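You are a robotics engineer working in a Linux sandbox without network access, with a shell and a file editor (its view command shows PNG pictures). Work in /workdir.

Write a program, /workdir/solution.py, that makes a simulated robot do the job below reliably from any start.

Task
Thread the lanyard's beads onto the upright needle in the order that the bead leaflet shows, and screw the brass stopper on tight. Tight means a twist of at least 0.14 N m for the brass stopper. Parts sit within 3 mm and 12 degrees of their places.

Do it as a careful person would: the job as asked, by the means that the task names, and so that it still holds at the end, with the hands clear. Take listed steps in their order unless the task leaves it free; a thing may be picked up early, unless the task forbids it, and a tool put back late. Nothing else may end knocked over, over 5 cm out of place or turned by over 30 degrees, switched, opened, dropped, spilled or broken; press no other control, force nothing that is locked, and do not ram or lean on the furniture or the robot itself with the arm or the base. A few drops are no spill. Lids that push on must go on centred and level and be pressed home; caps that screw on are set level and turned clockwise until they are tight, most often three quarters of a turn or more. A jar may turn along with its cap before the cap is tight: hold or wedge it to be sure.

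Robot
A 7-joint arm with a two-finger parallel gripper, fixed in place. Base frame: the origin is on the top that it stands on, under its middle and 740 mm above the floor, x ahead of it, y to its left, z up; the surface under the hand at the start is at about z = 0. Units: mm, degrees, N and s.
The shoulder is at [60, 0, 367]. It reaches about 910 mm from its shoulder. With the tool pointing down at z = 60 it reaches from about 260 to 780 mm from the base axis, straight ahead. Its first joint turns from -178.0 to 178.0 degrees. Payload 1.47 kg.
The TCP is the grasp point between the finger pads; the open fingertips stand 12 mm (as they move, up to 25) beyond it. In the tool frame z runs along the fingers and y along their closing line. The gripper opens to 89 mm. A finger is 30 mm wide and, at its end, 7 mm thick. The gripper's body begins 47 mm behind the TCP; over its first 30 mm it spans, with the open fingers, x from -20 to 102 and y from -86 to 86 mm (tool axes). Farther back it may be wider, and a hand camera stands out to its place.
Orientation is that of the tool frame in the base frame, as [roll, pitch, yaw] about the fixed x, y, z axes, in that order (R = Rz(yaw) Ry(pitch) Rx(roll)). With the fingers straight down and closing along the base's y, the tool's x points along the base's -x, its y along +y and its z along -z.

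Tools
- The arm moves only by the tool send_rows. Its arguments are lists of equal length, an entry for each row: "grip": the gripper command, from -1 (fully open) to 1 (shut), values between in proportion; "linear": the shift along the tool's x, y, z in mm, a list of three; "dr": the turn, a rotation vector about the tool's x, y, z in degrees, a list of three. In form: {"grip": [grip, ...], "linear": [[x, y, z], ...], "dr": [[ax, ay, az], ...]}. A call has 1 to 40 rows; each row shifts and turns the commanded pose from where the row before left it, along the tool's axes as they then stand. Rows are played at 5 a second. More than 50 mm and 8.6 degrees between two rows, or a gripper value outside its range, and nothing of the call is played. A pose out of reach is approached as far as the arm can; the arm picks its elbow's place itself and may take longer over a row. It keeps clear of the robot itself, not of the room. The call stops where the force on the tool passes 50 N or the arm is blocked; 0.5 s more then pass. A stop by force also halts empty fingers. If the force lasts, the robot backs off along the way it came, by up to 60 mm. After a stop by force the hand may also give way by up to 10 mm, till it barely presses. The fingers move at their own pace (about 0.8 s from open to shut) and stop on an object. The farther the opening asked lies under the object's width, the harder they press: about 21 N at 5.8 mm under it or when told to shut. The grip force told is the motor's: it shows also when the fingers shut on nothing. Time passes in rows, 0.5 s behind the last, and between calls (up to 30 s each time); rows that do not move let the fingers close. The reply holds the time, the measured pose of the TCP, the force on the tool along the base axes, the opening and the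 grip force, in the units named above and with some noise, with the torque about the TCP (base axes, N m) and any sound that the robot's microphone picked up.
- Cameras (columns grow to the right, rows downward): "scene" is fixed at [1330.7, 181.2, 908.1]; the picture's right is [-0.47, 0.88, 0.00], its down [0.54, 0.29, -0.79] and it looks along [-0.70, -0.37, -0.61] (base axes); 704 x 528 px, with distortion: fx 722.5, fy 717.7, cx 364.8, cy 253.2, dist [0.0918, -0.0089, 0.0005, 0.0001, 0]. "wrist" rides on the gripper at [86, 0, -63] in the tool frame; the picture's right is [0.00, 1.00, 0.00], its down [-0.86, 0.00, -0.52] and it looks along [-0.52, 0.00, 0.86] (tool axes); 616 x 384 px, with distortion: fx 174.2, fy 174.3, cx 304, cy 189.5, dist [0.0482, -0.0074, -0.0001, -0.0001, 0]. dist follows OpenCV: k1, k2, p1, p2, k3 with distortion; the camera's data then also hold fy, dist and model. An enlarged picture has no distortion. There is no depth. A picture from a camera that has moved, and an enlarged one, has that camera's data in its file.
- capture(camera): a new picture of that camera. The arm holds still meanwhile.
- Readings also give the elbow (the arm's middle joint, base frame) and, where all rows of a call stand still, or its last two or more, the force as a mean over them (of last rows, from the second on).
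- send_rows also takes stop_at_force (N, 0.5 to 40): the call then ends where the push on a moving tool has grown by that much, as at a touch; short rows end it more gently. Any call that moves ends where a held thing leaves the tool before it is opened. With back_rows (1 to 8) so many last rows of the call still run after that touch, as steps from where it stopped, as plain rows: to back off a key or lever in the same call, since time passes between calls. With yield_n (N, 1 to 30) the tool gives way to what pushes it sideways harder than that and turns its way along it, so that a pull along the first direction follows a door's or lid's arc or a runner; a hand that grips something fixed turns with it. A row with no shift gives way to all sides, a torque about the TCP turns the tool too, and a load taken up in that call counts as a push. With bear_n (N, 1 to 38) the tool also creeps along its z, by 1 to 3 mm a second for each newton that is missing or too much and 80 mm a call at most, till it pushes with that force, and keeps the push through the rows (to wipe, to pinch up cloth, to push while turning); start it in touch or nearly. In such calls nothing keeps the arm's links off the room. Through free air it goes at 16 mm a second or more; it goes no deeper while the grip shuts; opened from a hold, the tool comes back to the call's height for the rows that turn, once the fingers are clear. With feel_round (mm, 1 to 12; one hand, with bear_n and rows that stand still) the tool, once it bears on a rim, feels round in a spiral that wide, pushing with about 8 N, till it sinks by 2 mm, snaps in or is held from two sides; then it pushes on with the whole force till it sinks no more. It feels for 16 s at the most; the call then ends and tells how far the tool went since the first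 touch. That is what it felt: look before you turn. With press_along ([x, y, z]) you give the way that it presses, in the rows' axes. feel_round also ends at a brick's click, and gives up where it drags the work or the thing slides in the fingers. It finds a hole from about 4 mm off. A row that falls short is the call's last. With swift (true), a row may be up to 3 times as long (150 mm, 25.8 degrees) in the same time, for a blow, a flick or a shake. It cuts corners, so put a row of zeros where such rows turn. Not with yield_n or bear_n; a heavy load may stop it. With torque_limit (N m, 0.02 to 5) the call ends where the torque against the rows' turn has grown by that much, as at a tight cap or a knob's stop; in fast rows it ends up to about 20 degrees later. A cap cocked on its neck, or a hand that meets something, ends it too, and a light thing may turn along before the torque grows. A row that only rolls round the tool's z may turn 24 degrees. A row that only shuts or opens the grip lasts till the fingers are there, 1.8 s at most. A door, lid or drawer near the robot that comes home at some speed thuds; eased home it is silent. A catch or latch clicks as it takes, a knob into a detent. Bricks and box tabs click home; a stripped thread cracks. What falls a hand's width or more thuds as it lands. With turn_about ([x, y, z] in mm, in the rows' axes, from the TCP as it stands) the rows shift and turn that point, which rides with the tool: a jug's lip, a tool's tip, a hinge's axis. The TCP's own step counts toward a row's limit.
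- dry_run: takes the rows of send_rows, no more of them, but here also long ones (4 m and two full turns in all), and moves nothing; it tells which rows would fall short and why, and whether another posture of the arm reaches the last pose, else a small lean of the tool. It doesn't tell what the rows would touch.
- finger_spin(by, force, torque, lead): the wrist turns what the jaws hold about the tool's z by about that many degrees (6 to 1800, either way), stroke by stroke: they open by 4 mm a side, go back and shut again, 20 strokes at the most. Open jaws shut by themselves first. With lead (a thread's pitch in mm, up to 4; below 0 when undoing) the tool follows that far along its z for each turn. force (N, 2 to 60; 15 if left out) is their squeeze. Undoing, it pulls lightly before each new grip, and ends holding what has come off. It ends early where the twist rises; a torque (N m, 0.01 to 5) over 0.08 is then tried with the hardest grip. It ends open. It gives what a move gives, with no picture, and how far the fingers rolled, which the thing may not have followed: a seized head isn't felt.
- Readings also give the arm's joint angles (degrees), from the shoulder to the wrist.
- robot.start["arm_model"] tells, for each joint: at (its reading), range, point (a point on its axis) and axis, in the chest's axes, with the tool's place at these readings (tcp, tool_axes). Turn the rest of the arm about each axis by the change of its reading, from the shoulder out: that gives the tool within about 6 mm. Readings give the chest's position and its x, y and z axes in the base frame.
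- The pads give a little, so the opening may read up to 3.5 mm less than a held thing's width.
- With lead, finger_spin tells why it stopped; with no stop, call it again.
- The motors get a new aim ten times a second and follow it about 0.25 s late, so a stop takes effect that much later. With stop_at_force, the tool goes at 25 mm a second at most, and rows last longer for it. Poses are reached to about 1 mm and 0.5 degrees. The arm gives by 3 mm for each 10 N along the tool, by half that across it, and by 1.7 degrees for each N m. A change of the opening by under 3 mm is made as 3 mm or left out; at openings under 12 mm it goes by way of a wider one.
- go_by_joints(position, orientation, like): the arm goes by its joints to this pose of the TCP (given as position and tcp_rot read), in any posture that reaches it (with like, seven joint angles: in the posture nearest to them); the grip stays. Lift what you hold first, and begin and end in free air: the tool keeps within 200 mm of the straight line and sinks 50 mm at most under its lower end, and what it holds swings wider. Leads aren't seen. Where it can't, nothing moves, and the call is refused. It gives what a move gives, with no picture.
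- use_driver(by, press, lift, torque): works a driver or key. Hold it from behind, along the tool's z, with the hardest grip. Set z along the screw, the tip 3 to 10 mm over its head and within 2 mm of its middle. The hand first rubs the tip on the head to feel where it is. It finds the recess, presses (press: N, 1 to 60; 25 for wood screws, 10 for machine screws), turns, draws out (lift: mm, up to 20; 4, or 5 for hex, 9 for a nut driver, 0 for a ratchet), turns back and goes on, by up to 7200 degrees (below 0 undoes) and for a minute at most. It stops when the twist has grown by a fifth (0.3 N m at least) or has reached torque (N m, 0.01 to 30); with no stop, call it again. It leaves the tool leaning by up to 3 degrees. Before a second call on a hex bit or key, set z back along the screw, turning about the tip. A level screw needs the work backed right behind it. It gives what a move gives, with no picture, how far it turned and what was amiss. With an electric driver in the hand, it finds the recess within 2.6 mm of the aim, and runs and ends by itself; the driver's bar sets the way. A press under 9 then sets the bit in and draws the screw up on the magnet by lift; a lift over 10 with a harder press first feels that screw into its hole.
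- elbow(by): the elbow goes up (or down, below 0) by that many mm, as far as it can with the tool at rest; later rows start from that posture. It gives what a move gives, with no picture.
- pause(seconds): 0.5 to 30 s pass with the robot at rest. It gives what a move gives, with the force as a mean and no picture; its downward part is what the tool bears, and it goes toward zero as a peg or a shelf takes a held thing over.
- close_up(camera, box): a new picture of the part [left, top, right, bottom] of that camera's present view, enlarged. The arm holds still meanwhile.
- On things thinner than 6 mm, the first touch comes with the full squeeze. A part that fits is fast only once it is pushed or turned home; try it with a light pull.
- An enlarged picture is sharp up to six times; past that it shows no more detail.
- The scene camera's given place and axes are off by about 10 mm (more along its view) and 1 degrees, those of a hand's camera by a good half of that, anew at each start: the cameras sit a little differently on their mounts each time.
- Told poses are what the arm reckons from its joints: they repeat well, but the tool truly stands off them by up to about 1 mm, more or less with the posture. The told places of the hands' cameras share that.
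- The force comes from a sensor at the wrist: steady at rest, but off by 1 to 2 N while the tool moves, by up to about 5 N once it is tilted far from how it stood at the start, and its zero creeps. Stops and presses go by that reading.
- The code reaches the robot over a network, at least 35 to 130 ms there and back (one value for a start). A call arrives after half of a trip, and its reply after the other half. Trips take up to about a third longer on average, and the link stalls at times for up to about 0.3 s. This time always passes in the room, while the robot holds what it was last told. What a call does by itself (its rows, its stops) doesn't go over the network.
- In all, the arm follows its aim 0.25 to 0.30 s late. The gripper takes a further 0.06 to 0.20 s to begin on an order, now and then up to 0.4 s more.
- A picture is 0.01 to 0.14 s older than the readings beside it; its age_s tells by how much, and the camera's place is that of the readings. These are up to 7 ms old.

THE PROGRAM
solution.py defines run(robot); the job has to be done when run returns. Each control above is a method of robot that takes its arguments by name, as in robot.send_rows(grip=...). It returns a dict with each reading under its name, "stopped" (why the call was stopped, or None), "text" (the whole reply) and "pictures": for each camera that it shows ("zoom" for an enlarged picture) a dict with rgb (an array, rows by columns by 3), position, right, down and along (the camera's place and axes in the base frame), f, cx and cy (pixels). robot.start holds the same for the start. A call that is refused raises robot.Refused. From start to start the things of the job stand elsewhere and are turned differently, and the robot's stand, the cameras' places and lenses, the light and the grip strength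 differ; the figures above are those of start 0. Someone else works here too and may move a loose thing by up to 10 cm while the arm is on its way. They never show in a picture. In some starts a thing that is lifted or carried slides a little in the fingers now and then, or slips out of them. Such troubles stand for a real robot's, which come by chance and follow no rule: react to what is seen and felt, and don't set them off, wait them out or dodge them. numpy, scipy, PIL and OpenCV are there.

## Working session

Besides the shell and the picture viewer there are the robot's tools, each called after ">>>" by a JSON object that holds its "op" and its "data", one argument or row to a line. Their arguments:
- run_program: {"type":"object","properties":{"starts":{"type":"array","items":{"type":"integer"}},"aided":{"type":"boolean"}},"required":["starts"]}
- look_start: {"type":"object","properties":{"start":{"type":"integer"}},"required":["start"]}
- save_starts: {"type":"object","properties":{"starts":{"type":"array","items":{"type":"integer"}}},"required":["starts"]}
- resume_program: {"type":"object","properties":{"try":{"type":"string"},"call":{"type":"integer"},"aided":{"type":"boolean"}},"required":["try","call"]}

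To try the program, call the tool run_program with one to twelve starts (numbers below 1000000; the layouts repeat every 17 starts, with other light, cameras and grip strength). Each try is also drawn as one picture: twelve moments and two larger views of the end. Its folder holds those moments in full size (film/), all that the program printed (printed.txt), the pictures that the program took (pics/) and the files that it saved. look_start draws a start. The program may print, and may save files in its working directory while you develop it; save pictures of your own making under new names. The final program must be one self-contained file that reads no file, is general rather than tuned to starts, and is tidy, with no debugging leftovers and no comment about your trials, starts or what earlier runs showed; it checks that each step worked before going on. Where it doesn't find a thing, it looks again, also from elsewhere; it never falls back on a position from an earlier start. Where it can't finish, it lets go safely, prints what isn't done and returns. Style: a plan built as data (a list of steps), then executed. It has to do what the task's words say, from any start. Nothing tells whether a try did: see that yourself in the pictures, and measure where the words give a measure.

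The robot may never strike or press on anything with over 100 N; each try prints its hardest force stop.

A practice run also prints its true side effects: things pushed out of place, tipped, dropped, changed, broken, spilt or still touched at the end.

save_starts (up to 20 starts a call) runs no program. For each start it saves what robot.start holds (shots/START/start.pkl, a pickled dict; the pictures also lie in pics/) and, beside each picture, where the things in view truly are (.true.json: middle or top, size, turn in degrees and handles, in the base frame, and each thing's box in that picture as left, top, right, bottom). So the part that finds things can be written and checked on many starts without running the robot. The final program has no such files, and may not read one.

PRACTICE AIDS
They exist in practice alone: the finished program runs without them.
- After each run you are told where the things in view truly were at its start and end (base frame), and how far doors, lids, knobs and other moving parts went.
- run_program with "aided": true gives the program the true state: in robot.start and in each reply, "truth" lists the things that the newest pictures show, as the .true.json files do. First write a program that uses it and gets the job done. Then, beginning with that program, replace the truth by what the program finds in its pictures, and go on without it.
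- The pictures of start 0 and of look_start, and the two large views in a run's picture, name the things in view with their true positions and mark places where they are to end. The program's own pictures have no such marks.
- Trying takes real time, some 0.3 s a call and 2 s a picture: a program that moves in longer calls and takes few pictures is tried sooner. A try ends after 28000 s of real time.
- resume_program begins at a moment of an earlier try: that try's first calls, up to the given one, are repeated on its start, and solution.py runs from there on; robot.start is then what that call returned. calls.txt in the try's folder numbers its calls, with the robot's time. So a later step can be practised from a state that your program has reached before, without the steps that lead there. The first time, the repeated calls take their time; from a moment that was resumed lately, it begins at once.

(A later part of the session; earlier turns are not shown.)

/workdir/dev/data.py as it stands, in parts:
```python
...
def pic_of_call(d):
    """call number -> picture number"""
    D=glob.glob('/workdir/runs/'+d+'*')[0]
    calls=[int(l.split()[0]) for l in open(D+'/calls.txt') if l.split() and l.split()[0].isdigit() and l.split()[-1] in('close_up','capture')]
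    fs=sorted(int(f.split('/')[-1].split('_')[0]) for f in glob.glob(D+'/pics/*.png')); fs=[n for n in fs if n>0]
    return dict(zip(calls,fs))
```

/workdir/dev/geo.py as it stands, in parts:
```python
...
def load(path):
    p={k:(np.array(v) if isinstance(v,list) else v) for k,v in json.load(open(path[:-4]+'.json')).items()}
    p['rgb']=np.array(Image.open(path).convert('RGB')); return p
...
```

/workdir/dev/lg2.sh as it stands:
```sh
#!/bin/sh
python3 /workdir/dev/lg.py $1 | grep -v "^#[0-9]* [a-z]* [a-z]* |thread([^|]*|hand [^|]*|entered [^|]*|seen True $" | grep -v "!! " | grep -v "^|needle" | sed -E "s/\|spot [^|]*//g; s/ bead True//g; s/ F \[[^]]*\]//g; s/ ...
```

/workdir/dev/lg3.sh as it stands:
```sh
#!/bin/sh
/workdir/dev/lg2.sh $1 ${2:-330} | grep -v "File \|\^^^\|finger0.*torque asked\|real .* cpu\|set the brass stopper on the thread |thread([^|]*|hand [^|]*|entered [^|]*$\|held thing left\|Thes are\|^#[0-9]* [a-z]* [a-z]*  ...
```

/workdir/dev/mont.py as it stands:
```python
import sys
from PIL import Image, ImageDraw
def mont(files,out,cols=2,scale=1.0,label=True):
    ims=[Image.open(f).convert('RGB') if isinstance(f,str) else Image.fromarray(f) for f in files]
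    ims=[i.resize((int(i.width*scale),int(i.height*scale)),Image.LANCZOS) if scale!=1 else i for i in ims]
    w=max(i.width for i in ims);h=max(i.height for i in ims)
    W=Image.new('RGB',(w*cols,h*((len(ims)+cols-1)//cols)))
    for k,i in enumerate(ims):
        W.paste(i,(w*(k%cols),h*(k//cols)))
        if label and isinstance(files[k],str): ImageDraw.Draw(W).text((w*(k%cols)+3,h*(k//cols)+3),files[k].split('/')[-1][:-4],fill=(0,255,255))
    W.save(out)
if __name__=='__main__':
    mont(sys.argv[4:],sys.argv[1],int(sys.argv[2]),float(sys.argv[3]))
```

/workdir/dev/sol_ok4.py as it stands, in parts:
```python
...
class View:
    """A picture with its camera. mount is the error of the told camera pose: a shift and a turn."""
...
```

>>> {"op": "run_program", "data": {
  "starts": [300,301,302,303,304,305,306,307,308,309,310,311]
}}

```text
start 300: the program ran to its end; ended at 512 s after 232 calls; force stops 0; side effects: none; picture: runs/029_start300/film.png
truly, at the start (base frame, mm): disc bead middle [366.0, 266.0, 5.0], turned -113.0 degrees; round bead middle [343.0, 160.0, 9.0], turned 130.0 degrees; barrel bead middle [669.0, 134.0, 10.0], turned -151.0 degrees; hex bead middle [297.0, 146.0, 8.0], turned -33.0 degrees; round bead middle [676.0, 241.0, 9.0], turned 137.0 degrees; hex bead middle [257.0, 102.0, 8.0], turned -153.0 degrees; barrel bead middle [484.0, 423.0, 10.0], turned 20.0 degrees; round bead middle [389.0, 138.0, 9.0], turned 115.0 degrees; disc bead middle [466.0, 232.0, 5.0], turned -77.0 degrees; brass stopper middle [479.0, 4.0, 8.0], turned 119.0 degrees; bead leaflet middle [663.0, -71.0, 133.0], turned -135.0 degrees; blue strand middle [269.0, -120.0, 4.0]; blue cord plug middle [354.0, -213.0, 7.0],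 turned -135.0 degrees
truly, at the end (base frame, mm): disc bead middle [523.0, 134.0, 157.0], turned -135.0 degrees; round bead middle [523.0, 134.0, 39.0], turned 104.0 degrees; barrel bead middle [524.0, 135.0, 58.0], turned 106.0 degrees; hex bead middle [523.0, 135.0, 75.0], turned -61.0 degrees; round bead middle [523.0, 134.0, 91.0], turned 138.0 degrees; hex bead middle [523.0, 134.0, 108.0], turned -136.0 degrees; barrel bead middle [524.0, 134.0, 125.0], turned -17.0 degrees; round bead middle [523.0, 135.0, 144.0], turned 108.0 degrees; disc bead middle [523.0, 134.0, 25.0], turned -70.0 degrees; brass stopper middle [523.0, 134.0, 170.0], turned -15.0 degrees; bead leaflet middle [663.0, -71.0, 133.0], turned -135.0 degrees
find the needle, the leaflet and the loose parts
measure the needle's tip
read the leaflet and match the parts with it
thread the black disc bead
thread the orange round bead
  orange round bead: it is no longer there
thread the blue barrel bead
thread the yellow hex bead
thread the red round bead
thread the green hex bead
thread the orange barrel bead
thread the blue round bead
thread the black disc bead
set the brass stopper on the thread
screw the brass stopper tight
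take the hand clear
The beads are threaded and the stopper is tight.

start 301: the program ran to its end; ended at 560 s after 274 calls; force stops 0; side effects: none; picture: runs/029_start301/film.png
truly, at the start (base frame, mm): disc bead middle [300.0, -273.0, 5.0], turned -81.0 degrees; round bead middle [405.0, -167.0, 9.0], turned -125.0 degrees; barrel bead middle [492.0, -236.0, 10.0], turned -60.0 degrees; hex bead middle [580.0, -450.0, 8.0], turned 141.0 degrees; round bead middle [674.0, -346.0, 9.0], turned 141.0 degrees; hex bead middle [450.0, -372.0, 8.0], turned 92.0 degrees; barrel bead middle [372.0, -280.0, 10.0], turned -141.0 degrees; round bead middle [241.0, -358.0, 9.0], turned -64.0 degrees; disc bead middle [558.0, -314.0, 5.0], turned -167.0 degrees; brass stopper middle [168.0, -261.0, 8.0], turned -53.0 degrees
truly, at the end (base frame, mm): disc bead middle [416.0, -325.0, 25.0], turned -81.0 degrees; round bead middle [415.0, -326.0, 39.0], turned -147.0 degrees; barrel bead middle [415.0, -325.0, 58.0], turned -76.0 degrees; hex bead middle [415.0, -325.0, 75.0], turned -170.0 degrees; round bead middle [415.0, -325.0, 91.0], turned 125.0 degrees; hex bead middle [415.0, -325.0, 108.0], turned 120.0 degrees; barrel bead middle [414.0, -325.0, 125.0], turned -112.0 degrees; round bead middle [415.0, -325.0, 144.0], turned -44.0 degrees; disc bead middle [415.0, -326.0, 157.0], turned 125.0 degrees; brass stopper middle [415.0, -325.0, 170.0], turned -164.0 degrees; bead leaflet middle [324.0, -552.0, 133.0], turned 171.0 degrees
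find the needle, the leaflet and the loose parts
measure the needle's tip
read the leaflet and match the parts with it
thread the black disc bead
thread the orange round bead
thread the blue barrel bead
thread the yellow hex bead
thread the red round bead
thread the green hex bead
thread the orange barrel bead
thread the blue round bead
thread the black disc bead
  black disc bead: it slipped out of the fingers
set the brass stopper on the thread
screw the brass stopper tight
take the hand clear
The beads are threaded and the stopper is tight.

start 302: the program ran to its end; ended at 582 s after 259 calls; force stops 0; side effects: none; picture: runs/029_start302/film.png
truly, at the start (base frame, mm): disc bead middle [97.0, 332.0, 5.0], turned -112.0 degrees; round bead middle [404.0, 206.0, 9.0], turned 171.0 degrees; barrel bead middle [323.0, 317.0, 10.0], turned -99.0 degrees; hex bead middle [268.0, 386.0, 8.0], turned 87.0 degrees; round bead middle [377.0, 673.0, 9.0], turned 146.0 degrees; hex bead middle [223.0, 344.0, 8.0], turned -21.0 degrees; barrel bead middle [330.0, 662.0, 10.0], turned 119.0 degrees; round bead middle [411.0, 305.0, 9.0], turned 118.0 degrees; disc bead middle [322.0, 599.0, 5.0], turned -22.0 degrees; brass stopper middle [367.0, 438.0, 8.0], turned -31.0 degrees
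truly, at the end (base frame, mm): disc bead middle [326.0, 415.0, 157.0], turned -161.0 degrees; round bead middle [325.0, 415.0, 39.0], turned -176.0 degrees; barrel bead middle [325.0, 416.0, 58.0], turned -104.0 degrees; hex bead middle [325.0, 415.0, 75.0], turned 94.0 degrees; round bead middle [325.0, 414.0, 91.0], turned 103.0 degrees; hex bead middle [324.0, 415.0, 108.0], turned -94.0 degrees; barrel bead middle [326.0, 415.0, 125.0], turned 86.0 degrees; round bead middle [325.0, 415.0, 144.0], turned 106.0 degrees; disc bead middle [325.0, 415.0, 25.0], turned -55.0 degrees; brass stopper middle [325.0, 415.0, 170.0], turned -160.0 degrees; bead leaflet middle [589.0, 408.0, 133.0], turned -92.0 degrees
find the needle, the leaflet and the loose parts
measure the needle's tip
read the leaflet and match the parts with it
thread the black disc bead
thread the orange round bead
thread the blue barrel bead
thread the yellow hex bead
thread the red round bead
thread the green hex bead
thread the orange barrel bead
thread the blue round bead
thread the black disc bead
set the brass stopper on the thread
screw the brass stopper tight
take the hand clear
The beads are threaded and the stopper is tight.

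start 303: the program ran to its end; ended at 949 s after 484 calls; force stops 0; side effects: none; picture: runs/029_start303/film.png
truly, at the start (base frame, mm): disc bead middle [556.0, -317.0, 5.0], turned -49.0 degrees; round bead middle [444.0, -174.0, 9.0], turned 66.0 degrees; barrel bead middle [618.0, -319.0, 10.0], turned 115.0 degrees; hex bead middle [489.0, -317.0, 8.0], turned 167.0 degrees; round bead middle [741.0, -297.0, 9.0], turned 54.0 degrees; hex bead middle [654.0, -108.0, 8.0], turned 78.0 degrees; barrel bead middle [689.0, -293.0, 10.0], turned -43.0 degrees; round bead middle [462.0, -258.0, 9.0], turned -133.0 degrees; disc bead middle [601.0, -217.0, 5.0], turned -131.0 degrees; brass stopper middle [345.0, -115.0, 8.0], turned 0.0 degrees; blue cord plug middle [200.0, -401.0, 7.0], turned 180.0 degrees; orange cord plug middle [143.0, -401.0, 7.0], turned 180.0 degrees; blue strand middle [205.0, -275.0, 4.0]; orange strand middle [148.0, -275.0, 4.0]; blue cord plug middle [200.0, -149.0, 7.0], turned -180.0 degrees; braid chart middle [-45.0, -539.0, 133.0], turned 180.0 degrees
truly, at the end (base frame, mm): disc bead middle [565.0, -275.0, 157.0], turned -20.0 degrees; round bead middle [565.0, -274.0, 39.0], turned 95.0 degrees; barrel bead middle [566.0, -274.0, 58.0], turned 120.0 degrees; hex bead middle [566.0, -275.0, 75.0], turned 176.0 degrees; round bead middle [565.0, -276.0, 91.0], turned 20.0 degrees; hex bead middle [565.0, -276.0, 108.0], turned -2.0 degrees; barrel bead middle [565.0, -275.0, 125.0], turned -73.0 degrees; round bead middle [565.0, -276.0, 144.0], turned -157.0 degrees; disc bead middle [565.0, -275.0, 25.0], turned -101.0 degrees; brass stopper middle [565.0, -275.0, 170.0], turned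 -87.0 degrees; bead leaflet middle [566.0, -537.0, 133.0], turned -178.0 degrees
find the needle, the leaflet and the loose parts
measure the needle's tip
read the leaflet and match the parts with it
thread the black disc bead
  black disc bead: it slipped out of the fingers
thread the orange round bead
  orange round bead: it is no longer there
thread the blue barrel bead
thread the yellow hex bead
thread the red round bead
thread the green hex bead
  green hex bead: it slipped out of the fingers
thread the orange barrel bead
thread the blue round bead
thread the black disc bead
set the brass stopper on the thread
  brass stopper: it slipped out of the fingers
  brass stopper: it slipped out of the fingers
  brass stopper: it slipped out of the fingers
  brass stopper: it slipped out of the fingers
  brass stopper: it slipped out of the fingers
  brass stopper: it slipped out of the fingers
screw the brass stopper tight
take the hand clear
The beads are threaded and the stopper is tight.

start 304: the program ran to its end; ended at 595 s after 296 calls; force stops 0; side effects: none; picture: runs/029_start304/film.png
truly, at the start (base frame, mm): disc bead middle [463.0, 63.0, 5.0], turned -11.0 degrees; round bead middle [606.0, 201.0, 9.0], turned 144.0 degrees; barrel bead middle [680.0, 297.0, 10.0], turned 66.0 degrees; hex bead middle [397.0, 89.0, 8.0], turned 128.0 degrees; round bead middle [415.0, 365.0, 9.0], turned -72.0 degrees; hex bead middle [377.0, 255.0, 8.0], turned -125.0 degrees; barrel bead middle [683.0, 225.0, 10.0], turned 33.0 degrees; round bead middle [682.0, 106.0, 9.0], turned -77.0 degrees; disc bead middle [481.0, 280.0, 5.0], turned 95.0 degrees; brass stopper middle [639.0, 151.0, 8.0], turned 39.0 degrees
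truly, at the end (base frame, mm): disc bead middle [523.0, 135.0, 25.0], turned -35.0 degrees; round bead middle [523.0, 135.0, 39.0], turned 118.0 degrees; barrel bead middle [523.0, 134.0, 58.0], turned 30.0 degrees; hex bead middle [522.0, 135.0, 75.0], turned 113.0 degrees; round bead middle [524.0, 134.0, 91.0], turned -125.0 degrees; hex bead middle [522.0, 134.0, 108.0], turned -138.0 degrees; barrel bead middle [524.0, 134.0, 125.0], turned 11.0 degrees; round bead middle [523.0, 134.0, 144.0], turned 168.0 degrees; disc bead middle [524.0, 134.0, 157.0], turned 57.0 degrees; brass stopper middle [523.0, 134.0, 170.0], turned 26.0 degrees; bead leaflet middle [710.0, -52.0, 133.0], turned -135.0 degrees
find the needle, the leaflet and the loose parts
measure the needle's tip
read the leaflet and match the parts with it
thread the black disc bead
thread the orange round bead
thread the blue barrel bead
thread the yellow hex bead
  yellow hex bead: it has shifted in the fingers
thread the red round bead
thread the green hex bead
thread the orange barrel bead
thread the blue round bead
thread the black disc bead
set the brass stopper on the thread
  brass stopper: it slipped out of the fingers
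screw the brass stopper tight
take the hand clear
The beads are threaded and the stopper is tight.

start 305: the program ran to its end; ended at 580 s after 272 calls; force stops 0; side effects: none; picture: runs/029_start305/film.png
truly, at the start (base frame, mm): disc bead middle [645.0, -324.0, 5.0], turned -105.0 degrees; round bead middle [478.0, -328.0, 9.0], turned -135.0 degrees; barrel bead middle [443.0, -391.0, 10.0], turned -138.0 degrees; hex bead middle [510.0, -216.0, 8.0], turned -134.0 degrees; round bead middle [526.0, -404.0, 9.0], turned -63.0 degrees; hex bead middle [70.0, -300.0, 8.0], turned -8.0 degrees; barrel bead middle [360.0, -209.0, 10.0], turned 160.0 degrees; round bead middle [251.0, -286.0, 9.0], turned -80.0 degrees; disc bead middle [548.0, -310.0, 5.0], turned 78.0 degrees; brass stopper middle [165.0, -205.0, 8.0], turned 158.0 degrees
truly, at the end (base frame, mm): disc bead middle [366.0, -274.0, 25.0], turned -92.0 degrees; round bead middle [365.0, -275.0, 39.0], turned -173.0 degrees; barrel bead middle [364.0, -275.0, 58.0], turned -148.0 degrees; hex bead middle [365.0, -275.0, 75.0], turned -136.0 degrees; round bead middle [365.0, -275.0, 91.0], turned -169.0 degrees; hex bead middle [365.0, -275.0, 108.0], turned 57.0 degrees; barrel bead middle [365.0, -276.0, 125.0], turned 156.0 degrees; round bead middle [364.0, -274.0, 144.0], turned -84.0 degrees; disc bead middle [365.0, -274.0, 157.0], turned 50.0 degrees; brass stopper middle [365.0, -275.0, 170.0], turned 46.0 degrees; bead leaflet middle [369.0, -548.0, 133.0], turned 180.0 degrees
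find the needle, the leaflet and the loose parts
measure the needle's tip
read the leaflet and match the parts with it
thread the black disc bead
  black disc bead: it is no longer there
  black disc bead: a finger came down on something
thread the orange round bead
thread the blue barrel bead
thread the yellow hex bead
thread the red round bead
thread the green hex bead
thread the orange barrel bead
thread the blue round bead
thread the black disc bead
set the brass stopper on the thread
screw the brass stopper tight
take the hand clear
The beads are threaded and the stopper is tight.

start 306: the program ran to its end; ended at 478 s after 213 calls; force stops 0; side effects: none; picture: runs/029_start306/film.png
truly, at the start (base frame, mm): disc bead middle [644.0, -385.0, 5.0], turned 147.0 degrees; round bead middle [423.0, -307.0, 9.0], turned -36.0 degrees; barrel bead middle [567.0, -204.0, 10.0], turned 36.0 degrees; hex bead middle [394.0, -427.0, 8.0], turned 11.0 degrees; round bead middle [469.0, -384.0, 9.0], turned 34.0 degrees; hex bead middle [550.0, -397.0, 8.0], turned -41.0 degrees; barrel bead middle [601.0, -275.0, 10.0], turned 102.0 degrees; round bead middle [300.0, -257.0, 9.0], turned 50.0 degrees; disc bead middle [390.0, -379.0, 5.0], turned 57.0 degrees; brass stopper middle [631.0, -139.0, 8.0], turned -57.0 degrees
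truly, at the end (base frame, mm): disc bead middle [515.0, -325.0, 157.0], turned 146.0 degrees; round bead middle [516.0, -325.0, 39.0], turned -31.0 degrees; hex bead middle [515.0, -325.0, 75.0], turned -23.0 degrees; round bead middle [515.0, -326.0, 91.0], turned 85.0 degrees; hex bead middle [514.0, -325.0, 108.0], turned 4.0 degrees; barrel bead middle [516.0, -325.0, 125.0], turned 26.0 degrees; round bead middle [515.0, -325.0, 144.0], turned 63.0 degrees; disc bead middle [515.0, -326.0, 25.0], turned 53.0 degrees; brass stopper middle [515.0, -325.0, 170.0], turned 138.0 degrees; bead leaflet middle [513.0, -591.0, 133.0], turned -180.0 degrees
find the needle, the leaflet and the loose parts
measure the needle's tip
read the leaflet and match the parts with it
thread the black disc bead
thread the orange round bead
thread the blue barrel bead
thread the yellow hex bead
thread the red round bead
thread the green hex bead
thread the orange barrel bead
thread the blue round bead
thread the black disc bead
set the brass stopper on the thread
screw the brass stopper tight
take the hand clear
The beads are threaded and the stopper is tight.

start 307: the program ran to its end; ended at 505 s after 232 calls; force stops 0; side effects: none; picture: runs/029_start307/film.png
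truly, at the start (base frame, mm): disc bead middle [253.0, -739.0, 5.0], turned -127.0 degrees; round bead middle [-16.0, -563.0, 9.0], turned 158.0 degrees; barrel bead middle [398.0, -513.0, 10.0], turned -60.0 degrees; hex bead middle [275.0, -627.0, 8.0], turned -23.0 degrees; round bead middle [151.0, -467.0, 9.0], turned -84.0 degrees; hex bead middle [97.0, -575.0, 8.0], turned -8.0 degrees; barrel bead middle [179.0, -684.0, 10.0], turned -75.0 degrees; round bead middle [172.0, -373.0, 9.0], turned 11.0 degrees; disc bead middle [201.0, -502.0, 5.0], turned 180.0 degrees; brass stopper middle [17.0, -439.0, 8.0], turned -157.0 degrees; blue strand middle [-84.0, -304.0, 4.0]; blue cord plug middle [-177.0, -389.0, 7.0], turned 135.0 degrees; orange strand middle [-125.0, -264.0, 4.0]; orange cord plug middle [-218.0, -349.0, 7.0], turned 135.0 degrees; blue cord plug middle [1.0, -212.0, 7.0], turned 135.0 degrees; orange cord plug middle [-40.0, -171.0, 7.0], turned 135.0 degrees
truly, at the end (base frame, mm): disc bead middle [170.0, -559.0, 157.0], turned -135.0 degrees; round bead middle [170.0, -558.0, 39.0], turned 156.0 degrees; hex bead middle [171.0, -559.0, 75.0], turned -38.0 degrees; round bead middle [171.0, -558.0, 91.0], turned -68.0 degrees; hex bead middle [171.0, -558.0, 108.0], turned 74.0 degrees; barrel bead middle [171.0, -558.0, 125.0], turned -70.0 degrees; round bead middle [170.0, -558.0, 144.0], turned 2.0 degrees; disc bead middle [170.0, -559.0, 25.0], turned -98.0 degrees; brass stopper middle [170.0, -559.0, 170.0], turned 74.0 degrees; bead leaflet middle [32.0, -803.0, 133.0], turned 136.0 degrees
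find the needle, the leaflet and the loose parts
measure the needle's tip
read the leaflet and match the parts with it
thread the black disc bead
thread the orange round bead
thread the blue barrel bead
thread the yellow hex bead
thread the red round bead
thread the green hex bead
thread the orange barrel bead
thread the blue round bead
thread the black disc bead
set the brass stopper on the thread
screw the brass stopper tight
take the hand clear
The beads are threaded and the stopper is tight.

start 308: the program ran to its end; ended at 548 s after 248 calls; force stops 0; side effects: none; picture: runs/029_start308/film.png
truly, at the start (base frame, mm): disc bead middle [647.0, -221.0, 5.0], turned 15.0 degrees; round bead middle [362.0, -334.0, 9.0], turned 30.0 degrees; barrel bead middle [725.0, -187.0, 10.0], turned 27.0 degrees; hex bead middle [408.0, -339.0, 8.0], turned 102.0 degrees; round bead middle [514.0, -225.0, 9.0], turned 155.0 degrees; hex bead middle [650.0, -167.0, 8.0], turned 152.0 degrees; barrel bead middle [491.0, -409.0, 10.0], turned -81.0 degrees; round bead middle [732.0, -313.0, 9.0], turned -29.0 degrees; disc bead middle [542.0, -281.0, 5.0], turned 29.0 degrees; brass stopper middle [676.0, -424.0, 8.0], turned 74.0 degrees
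truly, at the end (base frame, mm): disc bead middle [615.0, -325.0, 157.0], turned 3.0 degrees; round bead middle [615.0, -326.0, 39.0], turned 33.0 degrees; barrel bead middle [615.0, -325.0, 58.0], turned 5.0 degrees; hex bead middle [615.0, -325.0, 75.0], turned 118.0 degrees; round bead middle [616.0, -326.0, 91.0], turned 151.0 degrees; hex bead middle [616.0, -325.0, 108.0], turned 121.0 degrees; barrel bead middle [615.0, -324.0, 125.0], turned -64.0 degrees; round bead middle [615.0, -324.0, 144.0], turned -39.0 degrees; disc bead middle [615.0, -325.0, 25.0], turned 56.0 degrees; brass stopper middle [615.0, -325.0, 170.0], turned -62.0 degrees; bead leaflet middle [588.0, -597.0, 133.0], turned 179.0 degrees
find the needle, the leaflet and the loose parts
measure the needle's tip
read the leaflet and match the parts with it
thread the black disc bead
thread the orange round bead
thread the blue barrel bead
thread the yellow hex bead
thread the red round bead
thread the green hex bead
thread the orange barrel bead
thread the blue round bead
thread the black disc bead
set the brass stopper on the thread
screw the brass stopper tight
take the hand clear
The beads are threaded and the stopper is tight.

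start 309: the program ran to its end; ended at 620 s after 284 calls; force stops 0; side effects: none; picture: runs/029_start309/film.png
truly, at the start (base frame, mm): disc bead middle [660.0, -429.0, 5.0], turned -107.0 degrees; round bead middle [359.0, -195.0, 9.0], turned -29.0 degrees; barrel bead middle [571.0, -202.0, 10.0], turned -118.0 degrees; hex bead middle [764.0, -307.0, 8.0], turned -143.0 degrees; round bead middle [426.0, -421.0, 9.0], turned 52.0 degrees; hex bead middle [549.0, -370.0, 8.0], turned 94.0 degrees; barrel bead middle [500.0, -226.0, 10.0], turned 89.0 degrees; round bead middle [536.0, -460.0, 9.0], turned -57.0 degrees; disc bead middle [666.0, -118.0, 5.0], turned -34.0 degrees; brass stopper middle [811.0, -356.0, 8.0], turned 9.0 degrees; braid chart middle [-45.0, -589.0, 133.0], turned -180.0 degrees; orange cord plug middle [143.0, -451.0, 7.0], turned 180.0 degrees; blue cord plug middle [200.0, -451.0, 7.0], turned 180.0 degrees
truly, at the end (base frame, mm): disc bead middle [565.0, -325.0, 25.0], turned -107.0 degrees; round bead middle [565.0, -324.0, 39.0], turned -31.0 degrees; hex bead middle [566.0, -325.0, 75.0], turned -125.0 degrees; round bead middle [565.0, -325.0, 91.0], turned 70.0 degrees; hex bead middle [565.0, -325.0, 108.0], turned -175.0 degrees; barrel bead middle [565.0, -325.0, 125.0], turned 87.0 degrees; round bead middle [564.0, -325.0, 144.0], turned -157.0 degrees; disc bead middle [564.0, -325.0, 157.0], turned -55.0 degrees; brass stopper middle [565.0, -325.0, 170.0], turned -108.0 degrees; bead leaflet middle [572.0, -593.0, 133.0], turned -178.0 degrees
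find the needle, the leaflet and the loose parts
measure the needle's tip
read the leaflet and match the parts with it
thread the black disc bead
thread the orange round bead
thread the blue barrel bead
thread the yellow hex bead
thread the red round bead
thread the green hex bead
thread the orange barrel bead
thread the blue round bead
thread the black disc bead
set the brass stopper on the thread
screw the brass stopper tight
take the hand clear
The beads are threaded and the stopper is tight.

start 310: the program ran to its end; ended at 595 s after 253 calls; force stops 0; side effects: none; picture: runs/029_start310/film.png
truly, at the start (base frame, mm): disc bead middle [393.0, -736.0, 5.0], turned 94.0 degrees; round bead middle [141.0, -478.0, 9.0], turned 125.0 degrees; barrel bead middle [240.0, -515.0, 10.0], turned 100.0 degrees; hex bead middle [354.0, -496.0, 8.0], turned 92.0 degrees; round bead middle [197.0, -681.0, 9.0], turned -12.0 degrees; hex bead middle [85.0, -538.0, 8.0], turned 48.0 degrees; barrel bead middle [103.0, -603.0, 10.0], turned -39.0 degrees; round bead middle [205.0, -606.0, 9.0], turned 171.0 degrees; disc bead middle [276.0, -741.0, 5.0], turned 113.0 degrees; brass stopper middle [127.0, -365.0, 8.0], turned -42.0 degrees; blue cord plug middle [107.0, -247.0, 7.0], turned 135.0 degrees; blue strand middle [22.0, -340.0, 4.0]; orange cord plug middle [66.0, -207.0, 7.0], turned 135.0 degrees; orange strand middle [-19.0, -299.0, 4.0]; blue cord plug middle [-71.0, -425.0, 7.0], turned 135.0 degrees
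truly, at the end (base frame, mm): disc bead middle [276.0, -593.0, 157.0], turned 83.0 degrees; round bead middle [276.0, -593.0, 39.0], turned 126.0 degrees; barrel bead middle [276.0, -593.0, 58.0], turned 104.0 degrees; hex bead middle [276.0, -594.0, 75.0], turned 75.0 degrees; round bead middle [276.0, -594.0, 91.0], turned -108.0 degrees; hex bead middle [276.0, -595.0, 108.0], turned 74.0 degrees; barrel bead middle [276.0, -594.0, 125.0], turned -146.0 degrees; round bead middle [276.0, -593.0, 144.0], turned 38.0 degrees; disc bead middle [276.0, -594.0, 25.0], turned 83.0 degrees; brass stopper middle [276.0, -594.0, 170.0], turned 166.0 degrees; bead leaflet middle [66.0, -756.0, 133.0], turned 138.0 degrees
find the needle, the leaflet and the loose parts
measure the needle's tip
read the leaflet and match the parts with it
thread the black disc bead
thread the orange round bead
thread the blue barrel bead
thread the yellow hex bead
thread the red round bead
thread the green hex bead
thread the orange barrel bead
thread the blue round bead
thread the black disc bead
set the brass stopper on the thread
screw the brass stopper tight
take the hand clear
The beads are threaded and the stopper is tight.

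start 311: the program ran to its end; ended at 547 s after 242 calls; force stops 0; side effects: none; picture: runs/029_start311/film.png
truly, at the start (base frame, mm): disc bead middle [670.0, -247.0, 5.0], turned -31.0 degrees; round bead middle [509.0, -369.0, 9.0], turned 73.0 degrees; barrel bead middle [669.0, -201.0, 10.0], turned -36.0 degrees; hex bead middle [433.0, -210.0, 8.0], turned -75.0 degrees; round bead middle [585.0, -381.0, 9.0], turned 113.0 degrees; hex bead middle [562.0, -236.0, 8.0], turned -47.0 degrees; barrel bead middle [779.0, -92.0, 10.0], turned -113.0 degrees; round bead middle [722.0, -233.0, 9.0], turned -48.0 degrees; disc bead middle [738.0, -289.0, 5.0], turned -55.0 degrees; brass stopper middle [455.0, -293.0, 8.0], turned 132.0 degrees
truly, at the end (base frame, mm): disc bead middle [615.0, -325.0, 25.0], turned -130.0 degrees; round bead middle [615.0, -325.0, 39.0], turned 67.0 degrees; barrel bead middle [615.0, -325.0, 58.0], turned -53.0 degrees; hex bead middle [615.0, -326.0, 75.0], turned -60.0 degrees; round bead middle [615.0, -325.0, 91.0], turned -32.0 degrees; hex bead middle [615.0, -325.0, 108.0], turned -65.0 degrees; barrel bead middle [615.0, -326.0, 125.0], turned -146.0 degrees; round bead middle [615.0, -326.0, 144.0], turned -77.0 degrees; disc bead middle [615.0, -325.0, 157.0], turned -79.0 degrees; brass stopper middle [615.0, -325.0, 170.0], turned -21.0 degrees; bead leaflet middle [624.0, -581.0, 133.0], turned -177.0 degrees
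find the needle, the leaflet and the loose parts
measure the needle's tip
read the leaflet and match the parts with it
thread the black disc bead
thread the orange round bead
thread the blue barrel bead
thread the yellow hex bead
thread the red round bead
thread the green hex bead
thread the orange barrel bead
thread the blue round bead
thread the black disc bead
set the brass stopper on the thread
screw the brass stopper tight
take the hand clear
The beads are threaded and the stopper is tight.
```

View /workdir/runs/029_start305/film.png

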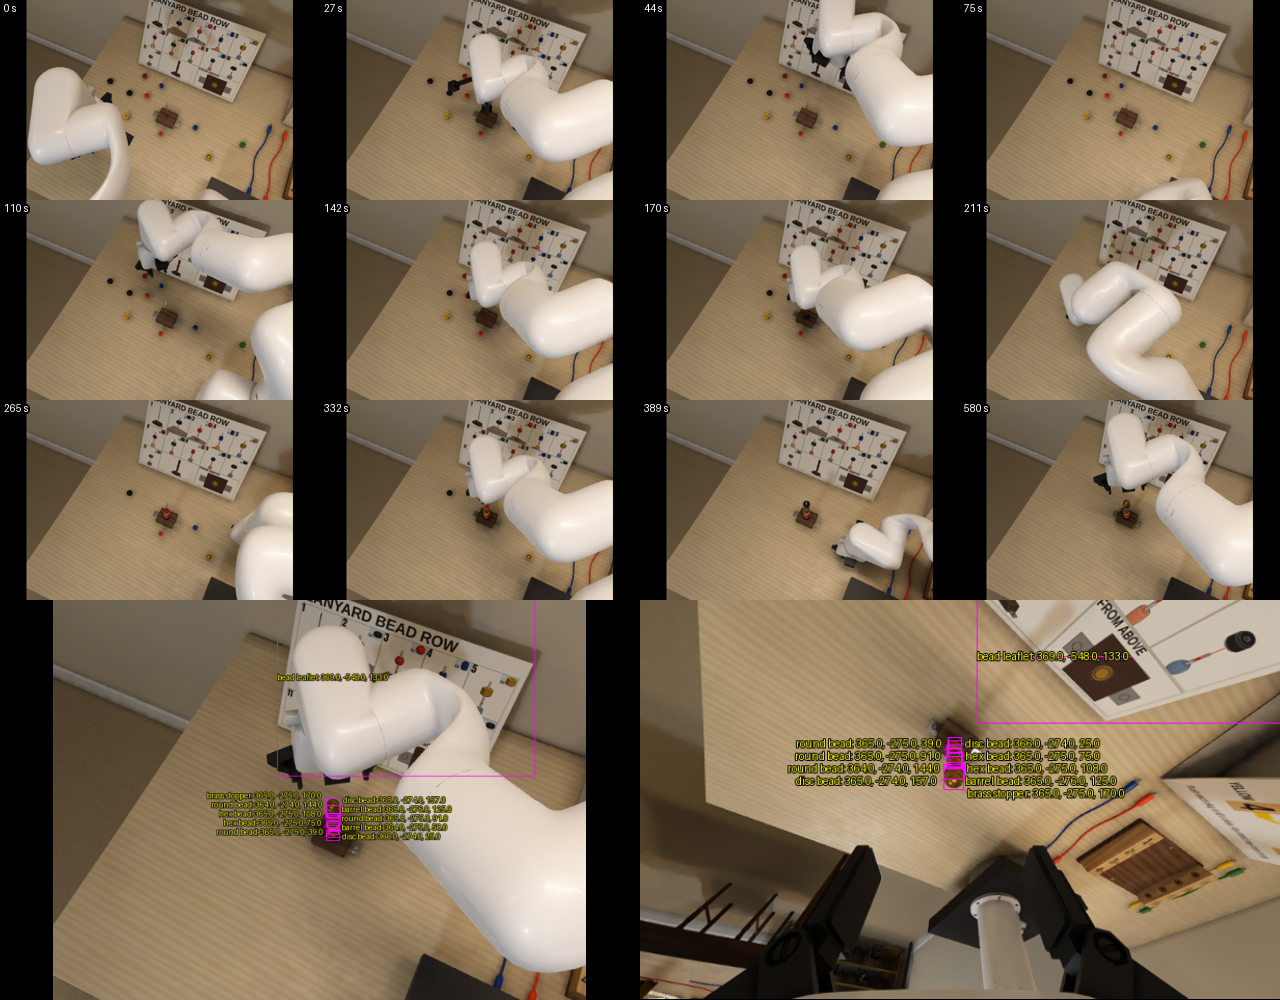

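View /workdir/runs/029_start303/film.png

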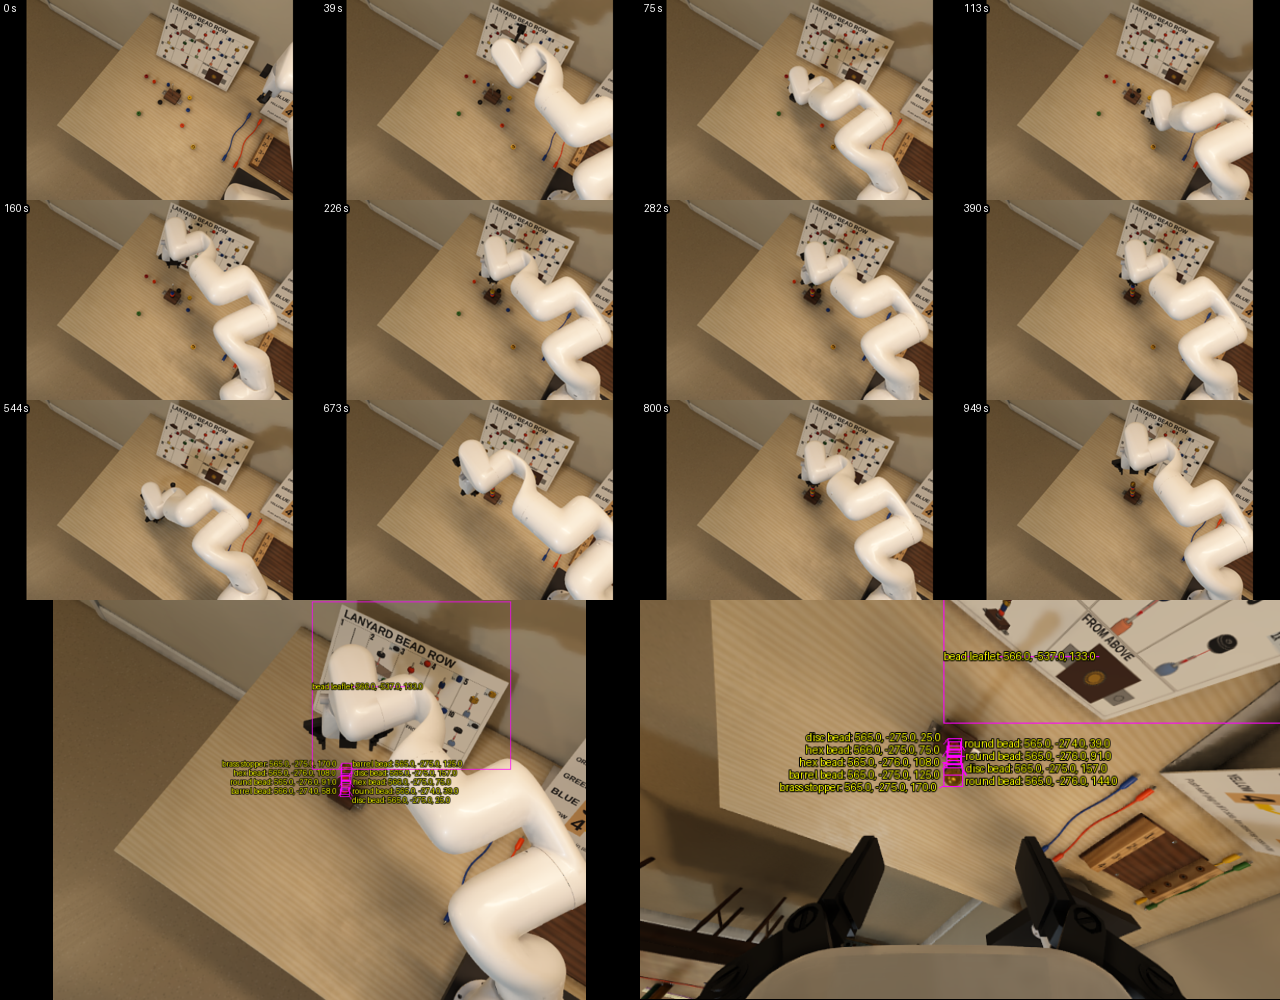

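```bash
cd /workdir; cp solution.py dev/final_v1.py; printf "import sys; sys.path.insert(0,'/workdir/dev')\nfrom spy import run\n" > solution.py
```

```text
(no output)
```

>>> {"op": "run_program", "data": {
  "starts": [303,305],
  "aided": true
}}

```text
start 303: the program ran to its end; ended at 545 s after 253 calls; force stops 0; side effects: none; picture: runs/030_start303/film.png
truly, at the start (base frame, mm): disc bead middle [556.0, -317.0, 5.0], turned -49.0 degrees; round bead middle [444.0, -174.0, 9.0], turned 66.0 degrees; barrel bead middle [618.0, -319.0, 10.0], turned 115.0 degrees; hex bead middle [489.0, -317.0, 8.0], turned 167.0 degrees; round bead middle [741.0, -297.0, 9.0], turned 54.0 degrees; hex bead middle [654.0, -108.0, 8.0], turned 78.0 degrees; barrel bead middle [689.0, -293.0, 10.0], turned -43.0 degrees; round bead middle [462.0, -258.0, 9.0], turned -133.0 degrees; disc bead middle [601.0, -217.0, 5.0], turned -131.0 degrees; brass stopper middle [345.0, -115.0, 8.0], turned 0.0 degrees; blue cord plug middle [200.0, -401.0, 7.0], turned 180.0 degrees; orange cord plug middle [143.0, -401.0, 7.0], turned 180.0 degrees; blue strand middle [205.0, -275.0, 4.0]; orange strand middle [148.0, -275.0, 4.0]; blue cord plug middle [200.0, -149.0, 7.0], turned -180.0 degrees; braid chart middle [-45.0, -539.0, 133.0], turned 180.0 degrees
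truly, at the end (base frame, mm): disc bead middle [565.0, -276.0, 25.0], turned -18.0 degrees; round bead middle [566.0, -275.0, 39.0], turned 33.0 degrees; hex bead middle [565.0, -275.0, 75.0], turned -127.0 degrees; round bead middle [565.0, -275.0, 91.0], turned 18.0 degrees; hex bead middle [565.0, -275.0, 108.0], turned 65.0 degrees; barrel bead middle [565.0, -275.0, 125.0], turned -74.0 degrees; round bead middle [564.0, -275.0, 144.0], turned -160.0 degrees; disc bead middle [565.0, -275.0, 157.0], turned -95.0 degrees; brass stopper middle [565.0, -275.0, 170.0], turned -135.0 degrees; bead leaflet middle [566.0, -537.0, 133.0], turned -178.0 degrees

start 305: the program ran to its end; ended at 616 s after 304 calls; force stops 0; side effects: none; picture: runs/030_start305/film.png
truly, at the start (base frame, mm): disc bead middle [645.0, -324.0, 5.0], turned -105.0 degrees; round bead middle [478.0, -328.0, 9.0], turned -135.0 degrees; barrel bead middle [443.0, -391.0, 10.0], turned -138.0 degrees; hex bead middle [510.0, -216.0, 8.0], turned -134.0 degrees; round bead middle [526.0, -404.0, 9.0], turned -63.0 degrees; hex bead middle [70.0, -300.0, 8.0], turned -8.0 degrees; barrel bead middle [360.0, -209.0, 10.0], turned 160.0 degrees; round bead middle [251.0, -286.0, 9.0], turned -80.0 degrees; disc bead middle [548.0, -310.0, 5.0], turned 78.0 degrees; brass stopper middle [165.0, -205.0, 8.0], turned 158.0 degrees
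truly, at the end (base frame, mm): disc bead middle [365.0, -275.0, 157.0], turned -137.0 degrees; round bead middle [365.0, -276.0, 39.0], turned -176.0 degrees; barrel bead middle [365.0, -275.0, 58.0], turned -144.0 degrees; hex bead middle [365.0, -275.0, 75.0], turned 177.0 degrees; round bead middle [365.0, -274.0, 91.0], turned -166.0 degrees; hex bead middle [364.0, -275.0, 108.0], turned 59.0 degrees; barrel bead middle [365.0, -275.0, 125.0], turned 157.0 degrees; round bead middle [365.0, -275.0, 144.0], turned -81.0 degrees; disc bead middle [365.0, -275.0, 25.0], turned 75.0 degrees; brass stopper middle [365.0, -275.0, 170.0], turned 49.0 degrees; bead leaflet middle [368.0, -543.0, 133.0], turned 179.0 degrees
```

```bash
cd /workdir; cp dev/final_v1.py solution.py; dev/lg3.sh 030 300
```

```text
== 303
#209 set the brass stopper on the thread |thread(0,0,0,38) 
#211  brass stopper: it is no longer there |ex 398,-198 |thread(-40,0,0,38) |hand [-0.9 0.2] mis 0.09 |entered 5.7 [-1.1 0.3] p1 
== 305
#49  black disc: it is no longer there |thread(40,0,0,40) 
#54  black disc: it is not where it was |ex 647,-327 |ex -147,-333 |ex -152,-252 |ex 548,-312 |thread(-40,0,0,40) |hand [-0.9 0.2] mis 0.04  OK 
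#97 orange round |thread(0,0,0,37) |hand [-0.9 -0.1] mis 0.10  OK 
#117 blue barrel |thread(0,0,0,34) |hand [-0.4 0. ] mis 0.11  OK 
#139  yellow hex: it is no longer there |ex 571,-230 |thread(54,0,0,36) |hand [-0.6 0.3] mis 0.06  OK 
#166 red round |thread(90,0,0,37) |hand [-0.2 0.3] mis 0.09  OK 
#186 green hex |thread(-10,0,0,36) |hand [-0.5 0.1] mis 0.04  OK 
#206 orange barrel |thread(-20,0,0,34) |hand [-1.5 -0.2] mis 0.13  OK 
#226 blue round |thread(0,0,0,37) |hand [-0.5 0.2] mis 0.09  OK 
#246 black disc |ex 646,-325 |thread(0,0,0,40) |hand [-0.5 -0.1] mis 0.03  OK 
```

```bash
cd /workdir/dev; cat > t32.py <<'E'
from data import *
import sys
r=sys.argv[1]; lo,hi=int(sys.argv[2]),int(sys.argv[3])
pc=pic_of_call(r); D='/workdir/runs/'+r
calls={int(l.split()[0]):l.split() for l in open(D+'/calls.txt') if l.split() and l.split()[0].isdigit()}
ims=[]; s=''
for c in range(lo,hi):
    if c not in calls: continue
    if c in pc:
        f=glob.glob(D+'/pics/%03d_*.png'%pc[c])[0]; v=View(load(f)); z=v.focal/174.2
        a=v.told_axes; R=np.column_stack([-0.86*a[:,1]-0.52*a[:,2],a[:,0],-0.52*a[:,1]+0.86*a[:,2]])
        tcp=v.origin-R@[86,0,-63]
        if z>2.1:
            im=cv2.resize(v.rgb[:,116:500].astype(np.uint8),(128,128),interpolation=cv2.INTER_AREA)
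            cv2.putText(im,'%d'%c,(2,12),0,0.45,(255,255,255),1); cv2.putText(im,'%d %d %d'%tuple(tcp),(2,124),0,0.4,(255,255,0),1); ims.append(im)
while len(ims)%10: ims.append(ims[0]*0)
cv2.imwrite('/workdir/view/seq.png',np.vstack([np.hstack(ims[i:i+10]) for i in range(0,len(ims),10)])[...,::-1])
E
python3 t32.py 029_start303 250 470; head -3 ../runs/029_start303/calls.txt
```

```text
1 3.1 s go_by_joints
2 6.7 s send_rows
3 6.8 s close_up
```

View /workdir/view/seq.png

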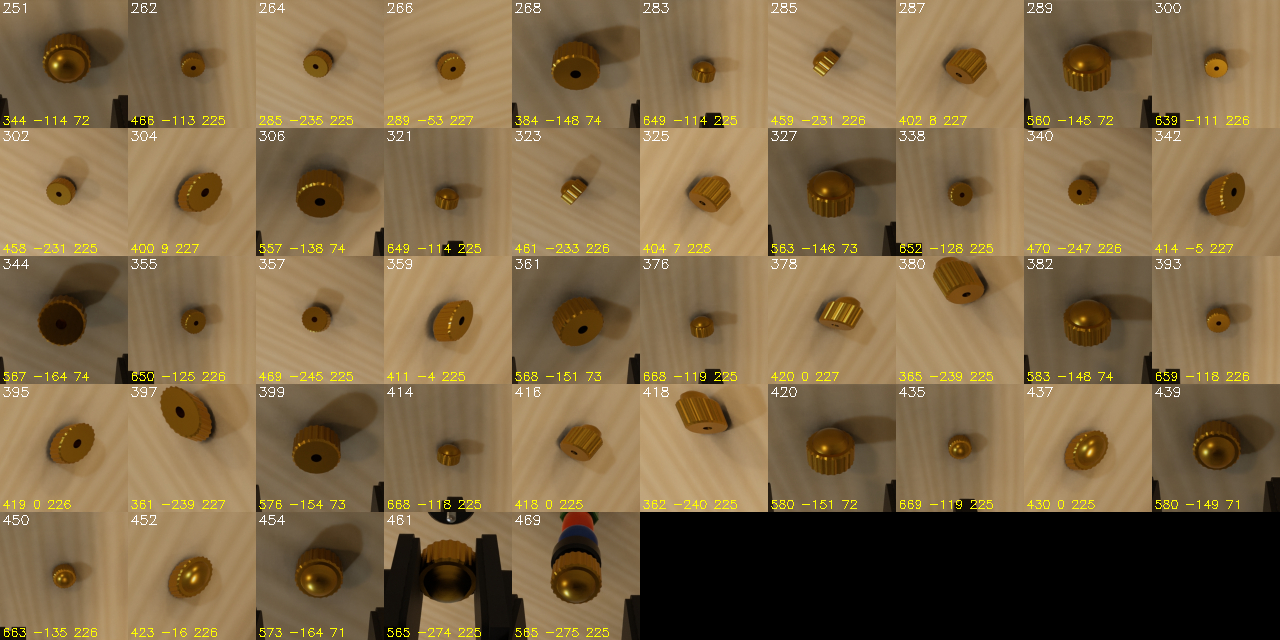

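```bash
cd /workdir; sed -n '251,258p;289,299p;327,336p;382,391p;420,430p' runs/029_start303/calls.txt | awk '{printf "%s:%s:%s  ", $1,$2,substr($4,1,4)} END{print ""}'; cat > dev/x_lift.py <<'E'
import numpy as np
from scipy.spatial.transform import Rotation as R
def run(robot):
    def show(tag,r):
        T=r.get('truth') or []; T=T['things'] if isinstance(T,dict) else T
        t=[x for x in T if 'stopper' in x['name']]
        M=R.from_euler('xyz',r['tcp_rot'],degrees=True).as_matrix()
        print(tag,r['position'],r['tcp_rot'],'w',r['gripper_width'],'f',r['grasp_force'],(r.get('stopped') or '')[:40],t and (np.round((np.array(t[0]['centre'])-r['position'])@M,1),t[0].get('tilt')))
        return M
    r=robot.capture(camera='wrist'); M=show('start',r)
    for n in (1,3,8):
        r=robot.send_rows(grip=[1]*n,linear=[(M.T@[0,0,25.]).tolist()]*n,dr=[[0,0,0]]*n); s=r['stopped']
        r=robot.capture(camera='wrist'); r['stopped']=s; show('up',r)
E
printf "import sys; sys.path.insert(0,'/workdir/dev')\nfrom x_lift import run\n" > solution.py
```

```text
251:401.9:clos  252:402.8:send  253:404.8:send  254:406.5:send  255:407.6:send  256:409.2:send  257:410.9:send  258:414.4:send  289:471.5:clos  290:472.4:send  291:474.5:send  292:476.2:send  293:477.3:send  294:478.9:send  295:480.4:send  296:483.5:send  297:483.6:clos  298:483.7:clos  299:486.9:send  327:538.5:clos  328:539.4:send  329:541.4:send  330:543.2:send  331:544.3:send  332:545.9:send  333:547.3:send  334:550.6:send  335:550.7:clos  336:550.8:clos  382:633.7:clos  383:634.6:send  384:636.6:send  385:638.5:send  386:639.5:send  387:641.3:send  388:642.9:send  389:646.0:send  390:646.0:clos  391:646.1:clos  420:699.7:clos  421:700.6:send  422:702.6:send  423:704.6:send  424:705.6:send  425:707.2:send  426:710.7:send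  427:711.8:go_b  428:715.5:send  429:716.9:send  430:719.0:send  
```

>>> {"op": "resume_program", "data": {
  "try": "029_start303",
  "call": 294,
  "aided": true
}}

```text
start 303: the program crashed; ended at 479 s after 1 calls; force stops 0; side effects: row stopper is still touched; picture: runs/031_start303/film.png
truly, at the start (base frame, mm): disc bead middle [556.0, -317.0, 5.0], turned -49.0 degrees; round bead middle [444.0, -174.0, 9.0], turned 66.0 degrees; barrel bead middle [618.0, -319.0, 10.0], turned 115.0 degrees; hex bead middle [489.0, -317.0, 8.0], turned 167.0 degrees; round bead middle [741.0, -297.0, 9.0], turned 54.0 degrees; hex bead middle [654.0, -108.0, 8.0], turned 78.0 degrees; barrel bead middle [689.0, -293.0, 10.0], turned -43.0 degrees; round bead middle [462.0, -258.0, 9.0], turned -133.0 degrees; disc bead middle [601.0, -217.0, 5.0], turned -131.0 degrees; brass stopper middle [345.0, -115.0, 8.0], turned 0.0 degrees; blue cord plug middle [200.0, -401.0, 7.0], turned 180.0 degrees; orange cord plug middle [143.0, -401.0, 7.0], turned 180.0 degrees; blue strand middle [205.0, -275.0, 4.0]; orange strand middle [148.0, -275.0, 4.0]; blue cord plug middle [200.0, -149.0, 7.0], turned -180.0 degrees; braid chart middle [-45.0, -539.0, 133.0], turned 180.0 degrees
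truly, at the end (base frame, mm): disc bead middle [565.0, -275.0, 157.0], turned -20.0 degrees; round bead middle [565.0, -274.0, 39.0], turned 95.0 degrees; barrel bead middle [566.0, -274.0, 57.0], turned 120.0 degrees; hex bead middle [565.0, -276.0, 107.0], turned -2.0 degrees; barrel bead middle [565.0, -275.0, 125.0], turned -73.0 degrees; disc bead middle [565.0, -275.0, 25.0], turned -101.0 degrees; brass stopper middle [554.0, -143.0, 10.0], turned -106.0 degrees; blue cord plug middle [200.0, -149.0, 7.0], turned -180.0 degrees; blue strand middle [205.0, -275.0, 4.0]; bead leaflet middle [566.0, -537.0, 133.0], turned -178.0 degrees; orange strand middle [148.0, -275.0, 4.0]; blue cord plug middle [200.0, -401.0, 7.0], turned 180.0 degrees
Traceback (most recent call last):
  File "/workdir/dev/x_lift.py", line 10, in run
    r=robot.capture(camera='wrist'); M=show('start',r)
                                       ~~~~^^^^^^^^^^^
  File "/workdir/dev/x_lift.py", line 7, in show
    M=R.from_euler('xyz',r['tcp_rot'],degrees=True).as_matrix()
                         ~^^^^^^^^^^^
KeyError: 'tcp_rot'
```

```bash
cd /workdir; cat > dev/x_lift.py <<'E'
import numpy as np
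from scipy.spatial.transform import Rotation as R
def run(robot):
    def show(tag,r):
        T=robot.capture(camera='wrist').get('truth') or []; T=T['things'] if isinstance(T,dict) else T
        t=[x for x in T if 'stopper' in x['name']]
        M=R.from_euler('xyz',r['tcp_rot'],degrees=True).as_matrix()
        print(tag,r['position'],r['tcp_rot'],'w',r['gripper_width'],'f',r['grasp_force'],(r.get('stopped') or '')[:40],t and (np.round((np.array(t[0]['centre'])-r['position'])@M,1),t[0].get('tilt')))
        return M
    M=show('start',robot.start)
    for n in (12,1):
        r=robot.send_rows(grip=[1]*n,linear=[(M.T@[0,0,25.]).tolist()]*n,dr=[[0,0,0]]*n); show('up',r)
E
```

```text
(no output)
```

>>> {"op": "resume_program", "data": {
  "try": "029_start303",
  "call": 294,
  "aided": true
}}

```text
start 303: the program ran to its end; ended at 483 s after 5 calls; force stops 0; side effects: row stopper is still touched; picture: runs/032_start303/film.png
truly, at the start (base frame, mm): disc bead middle [556.0, -317.0, 5.0], turned -49.0 degrees; round bead middle [444.0, -174.0, 9.0], turned 66.0 degrees; barrel bead middle [618.0, -319.0, 10.0], turned 115.0 degrees; hex bead middle [489.0, -317.0, 8.0], turned 167.0 degrees; round bead middle [741.0, -297.0, 9.0], turned 54.0 degrees; hex bead middle [654.0, -108.0, 8.0], turned 78.0 degrees; barrel bead middle [689.0, -293.0, 10.0], turned -43.0 degrees; round bead middle [462.0, -258.0, 9.0], turned -133.0 degrees; disc bead middle [601.0, -217.0, 5.0], turned -131.0 degrees; brass stopper middle [345.0, -115.0, 8.0], turned 0.0 degrees; blue cord plug middle [200.0, -401.0, 7.0], turned 180.0 degrees; orange cord plug middle [143.0, -401.0, 7.0], turned 180.0 degrees; blue strand middle [205.0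, -275.0, 4.0]; orange strand middle [148.0, -275.0, 4.0]; blue cord plug middle [200.0, -149.0, 7.0], turned -180.0 degrees; braid chart middle [-45.0, -539.0, 133.0], turned 180.0 degrees
truly, at the end (base frame, mm): disc bead middle [565.0, -275.0, 157.0], turned -20.0 degrees; round bead middle [565.0, -274.0, 39.0], turned 95.0 degrees; barrel bead middle [566.0, -274.0, 57.0], turned 120.0 degrees; hex bead middle [566.0, -275.0, 75.0], turned 176.0 degrees; round bead middle [565.0, -276.0, 91.0], turned 20.0 degrees; hex bead middle [565.0, -276.0, 107.0], turned -2.0 degrees; barrel bead middle [565.0, -275.0, 125.0], turned -73.0 degrees; round bead middle [565.0, -276.0, 143.0], turned -157.0 degrees; disc bead middle [565.0, -275.0, 25.0], turned -101.0 degrees; brass stopper middle [553.0, -141.0, 336.0], turned -115.0 degrees
start [562.8, -145.1, 28.1] [179.9, 8.1, -16.8] w 20.3 f 27.8  (array([-6.4,  0.5, 19.2]), 90)
up [560.7, -144.2, 328.3] [179.9, 7.9, -16.9] w 20.3 f 28.1  (array([-6.7, -0.6, 19.4]), 94)
up [561.1, -143.7, 353.8] [179.9, 7.9, -16.8] w 20.3 f 28.1  (array([-6. , -0.3, 18.8]), 94)
```

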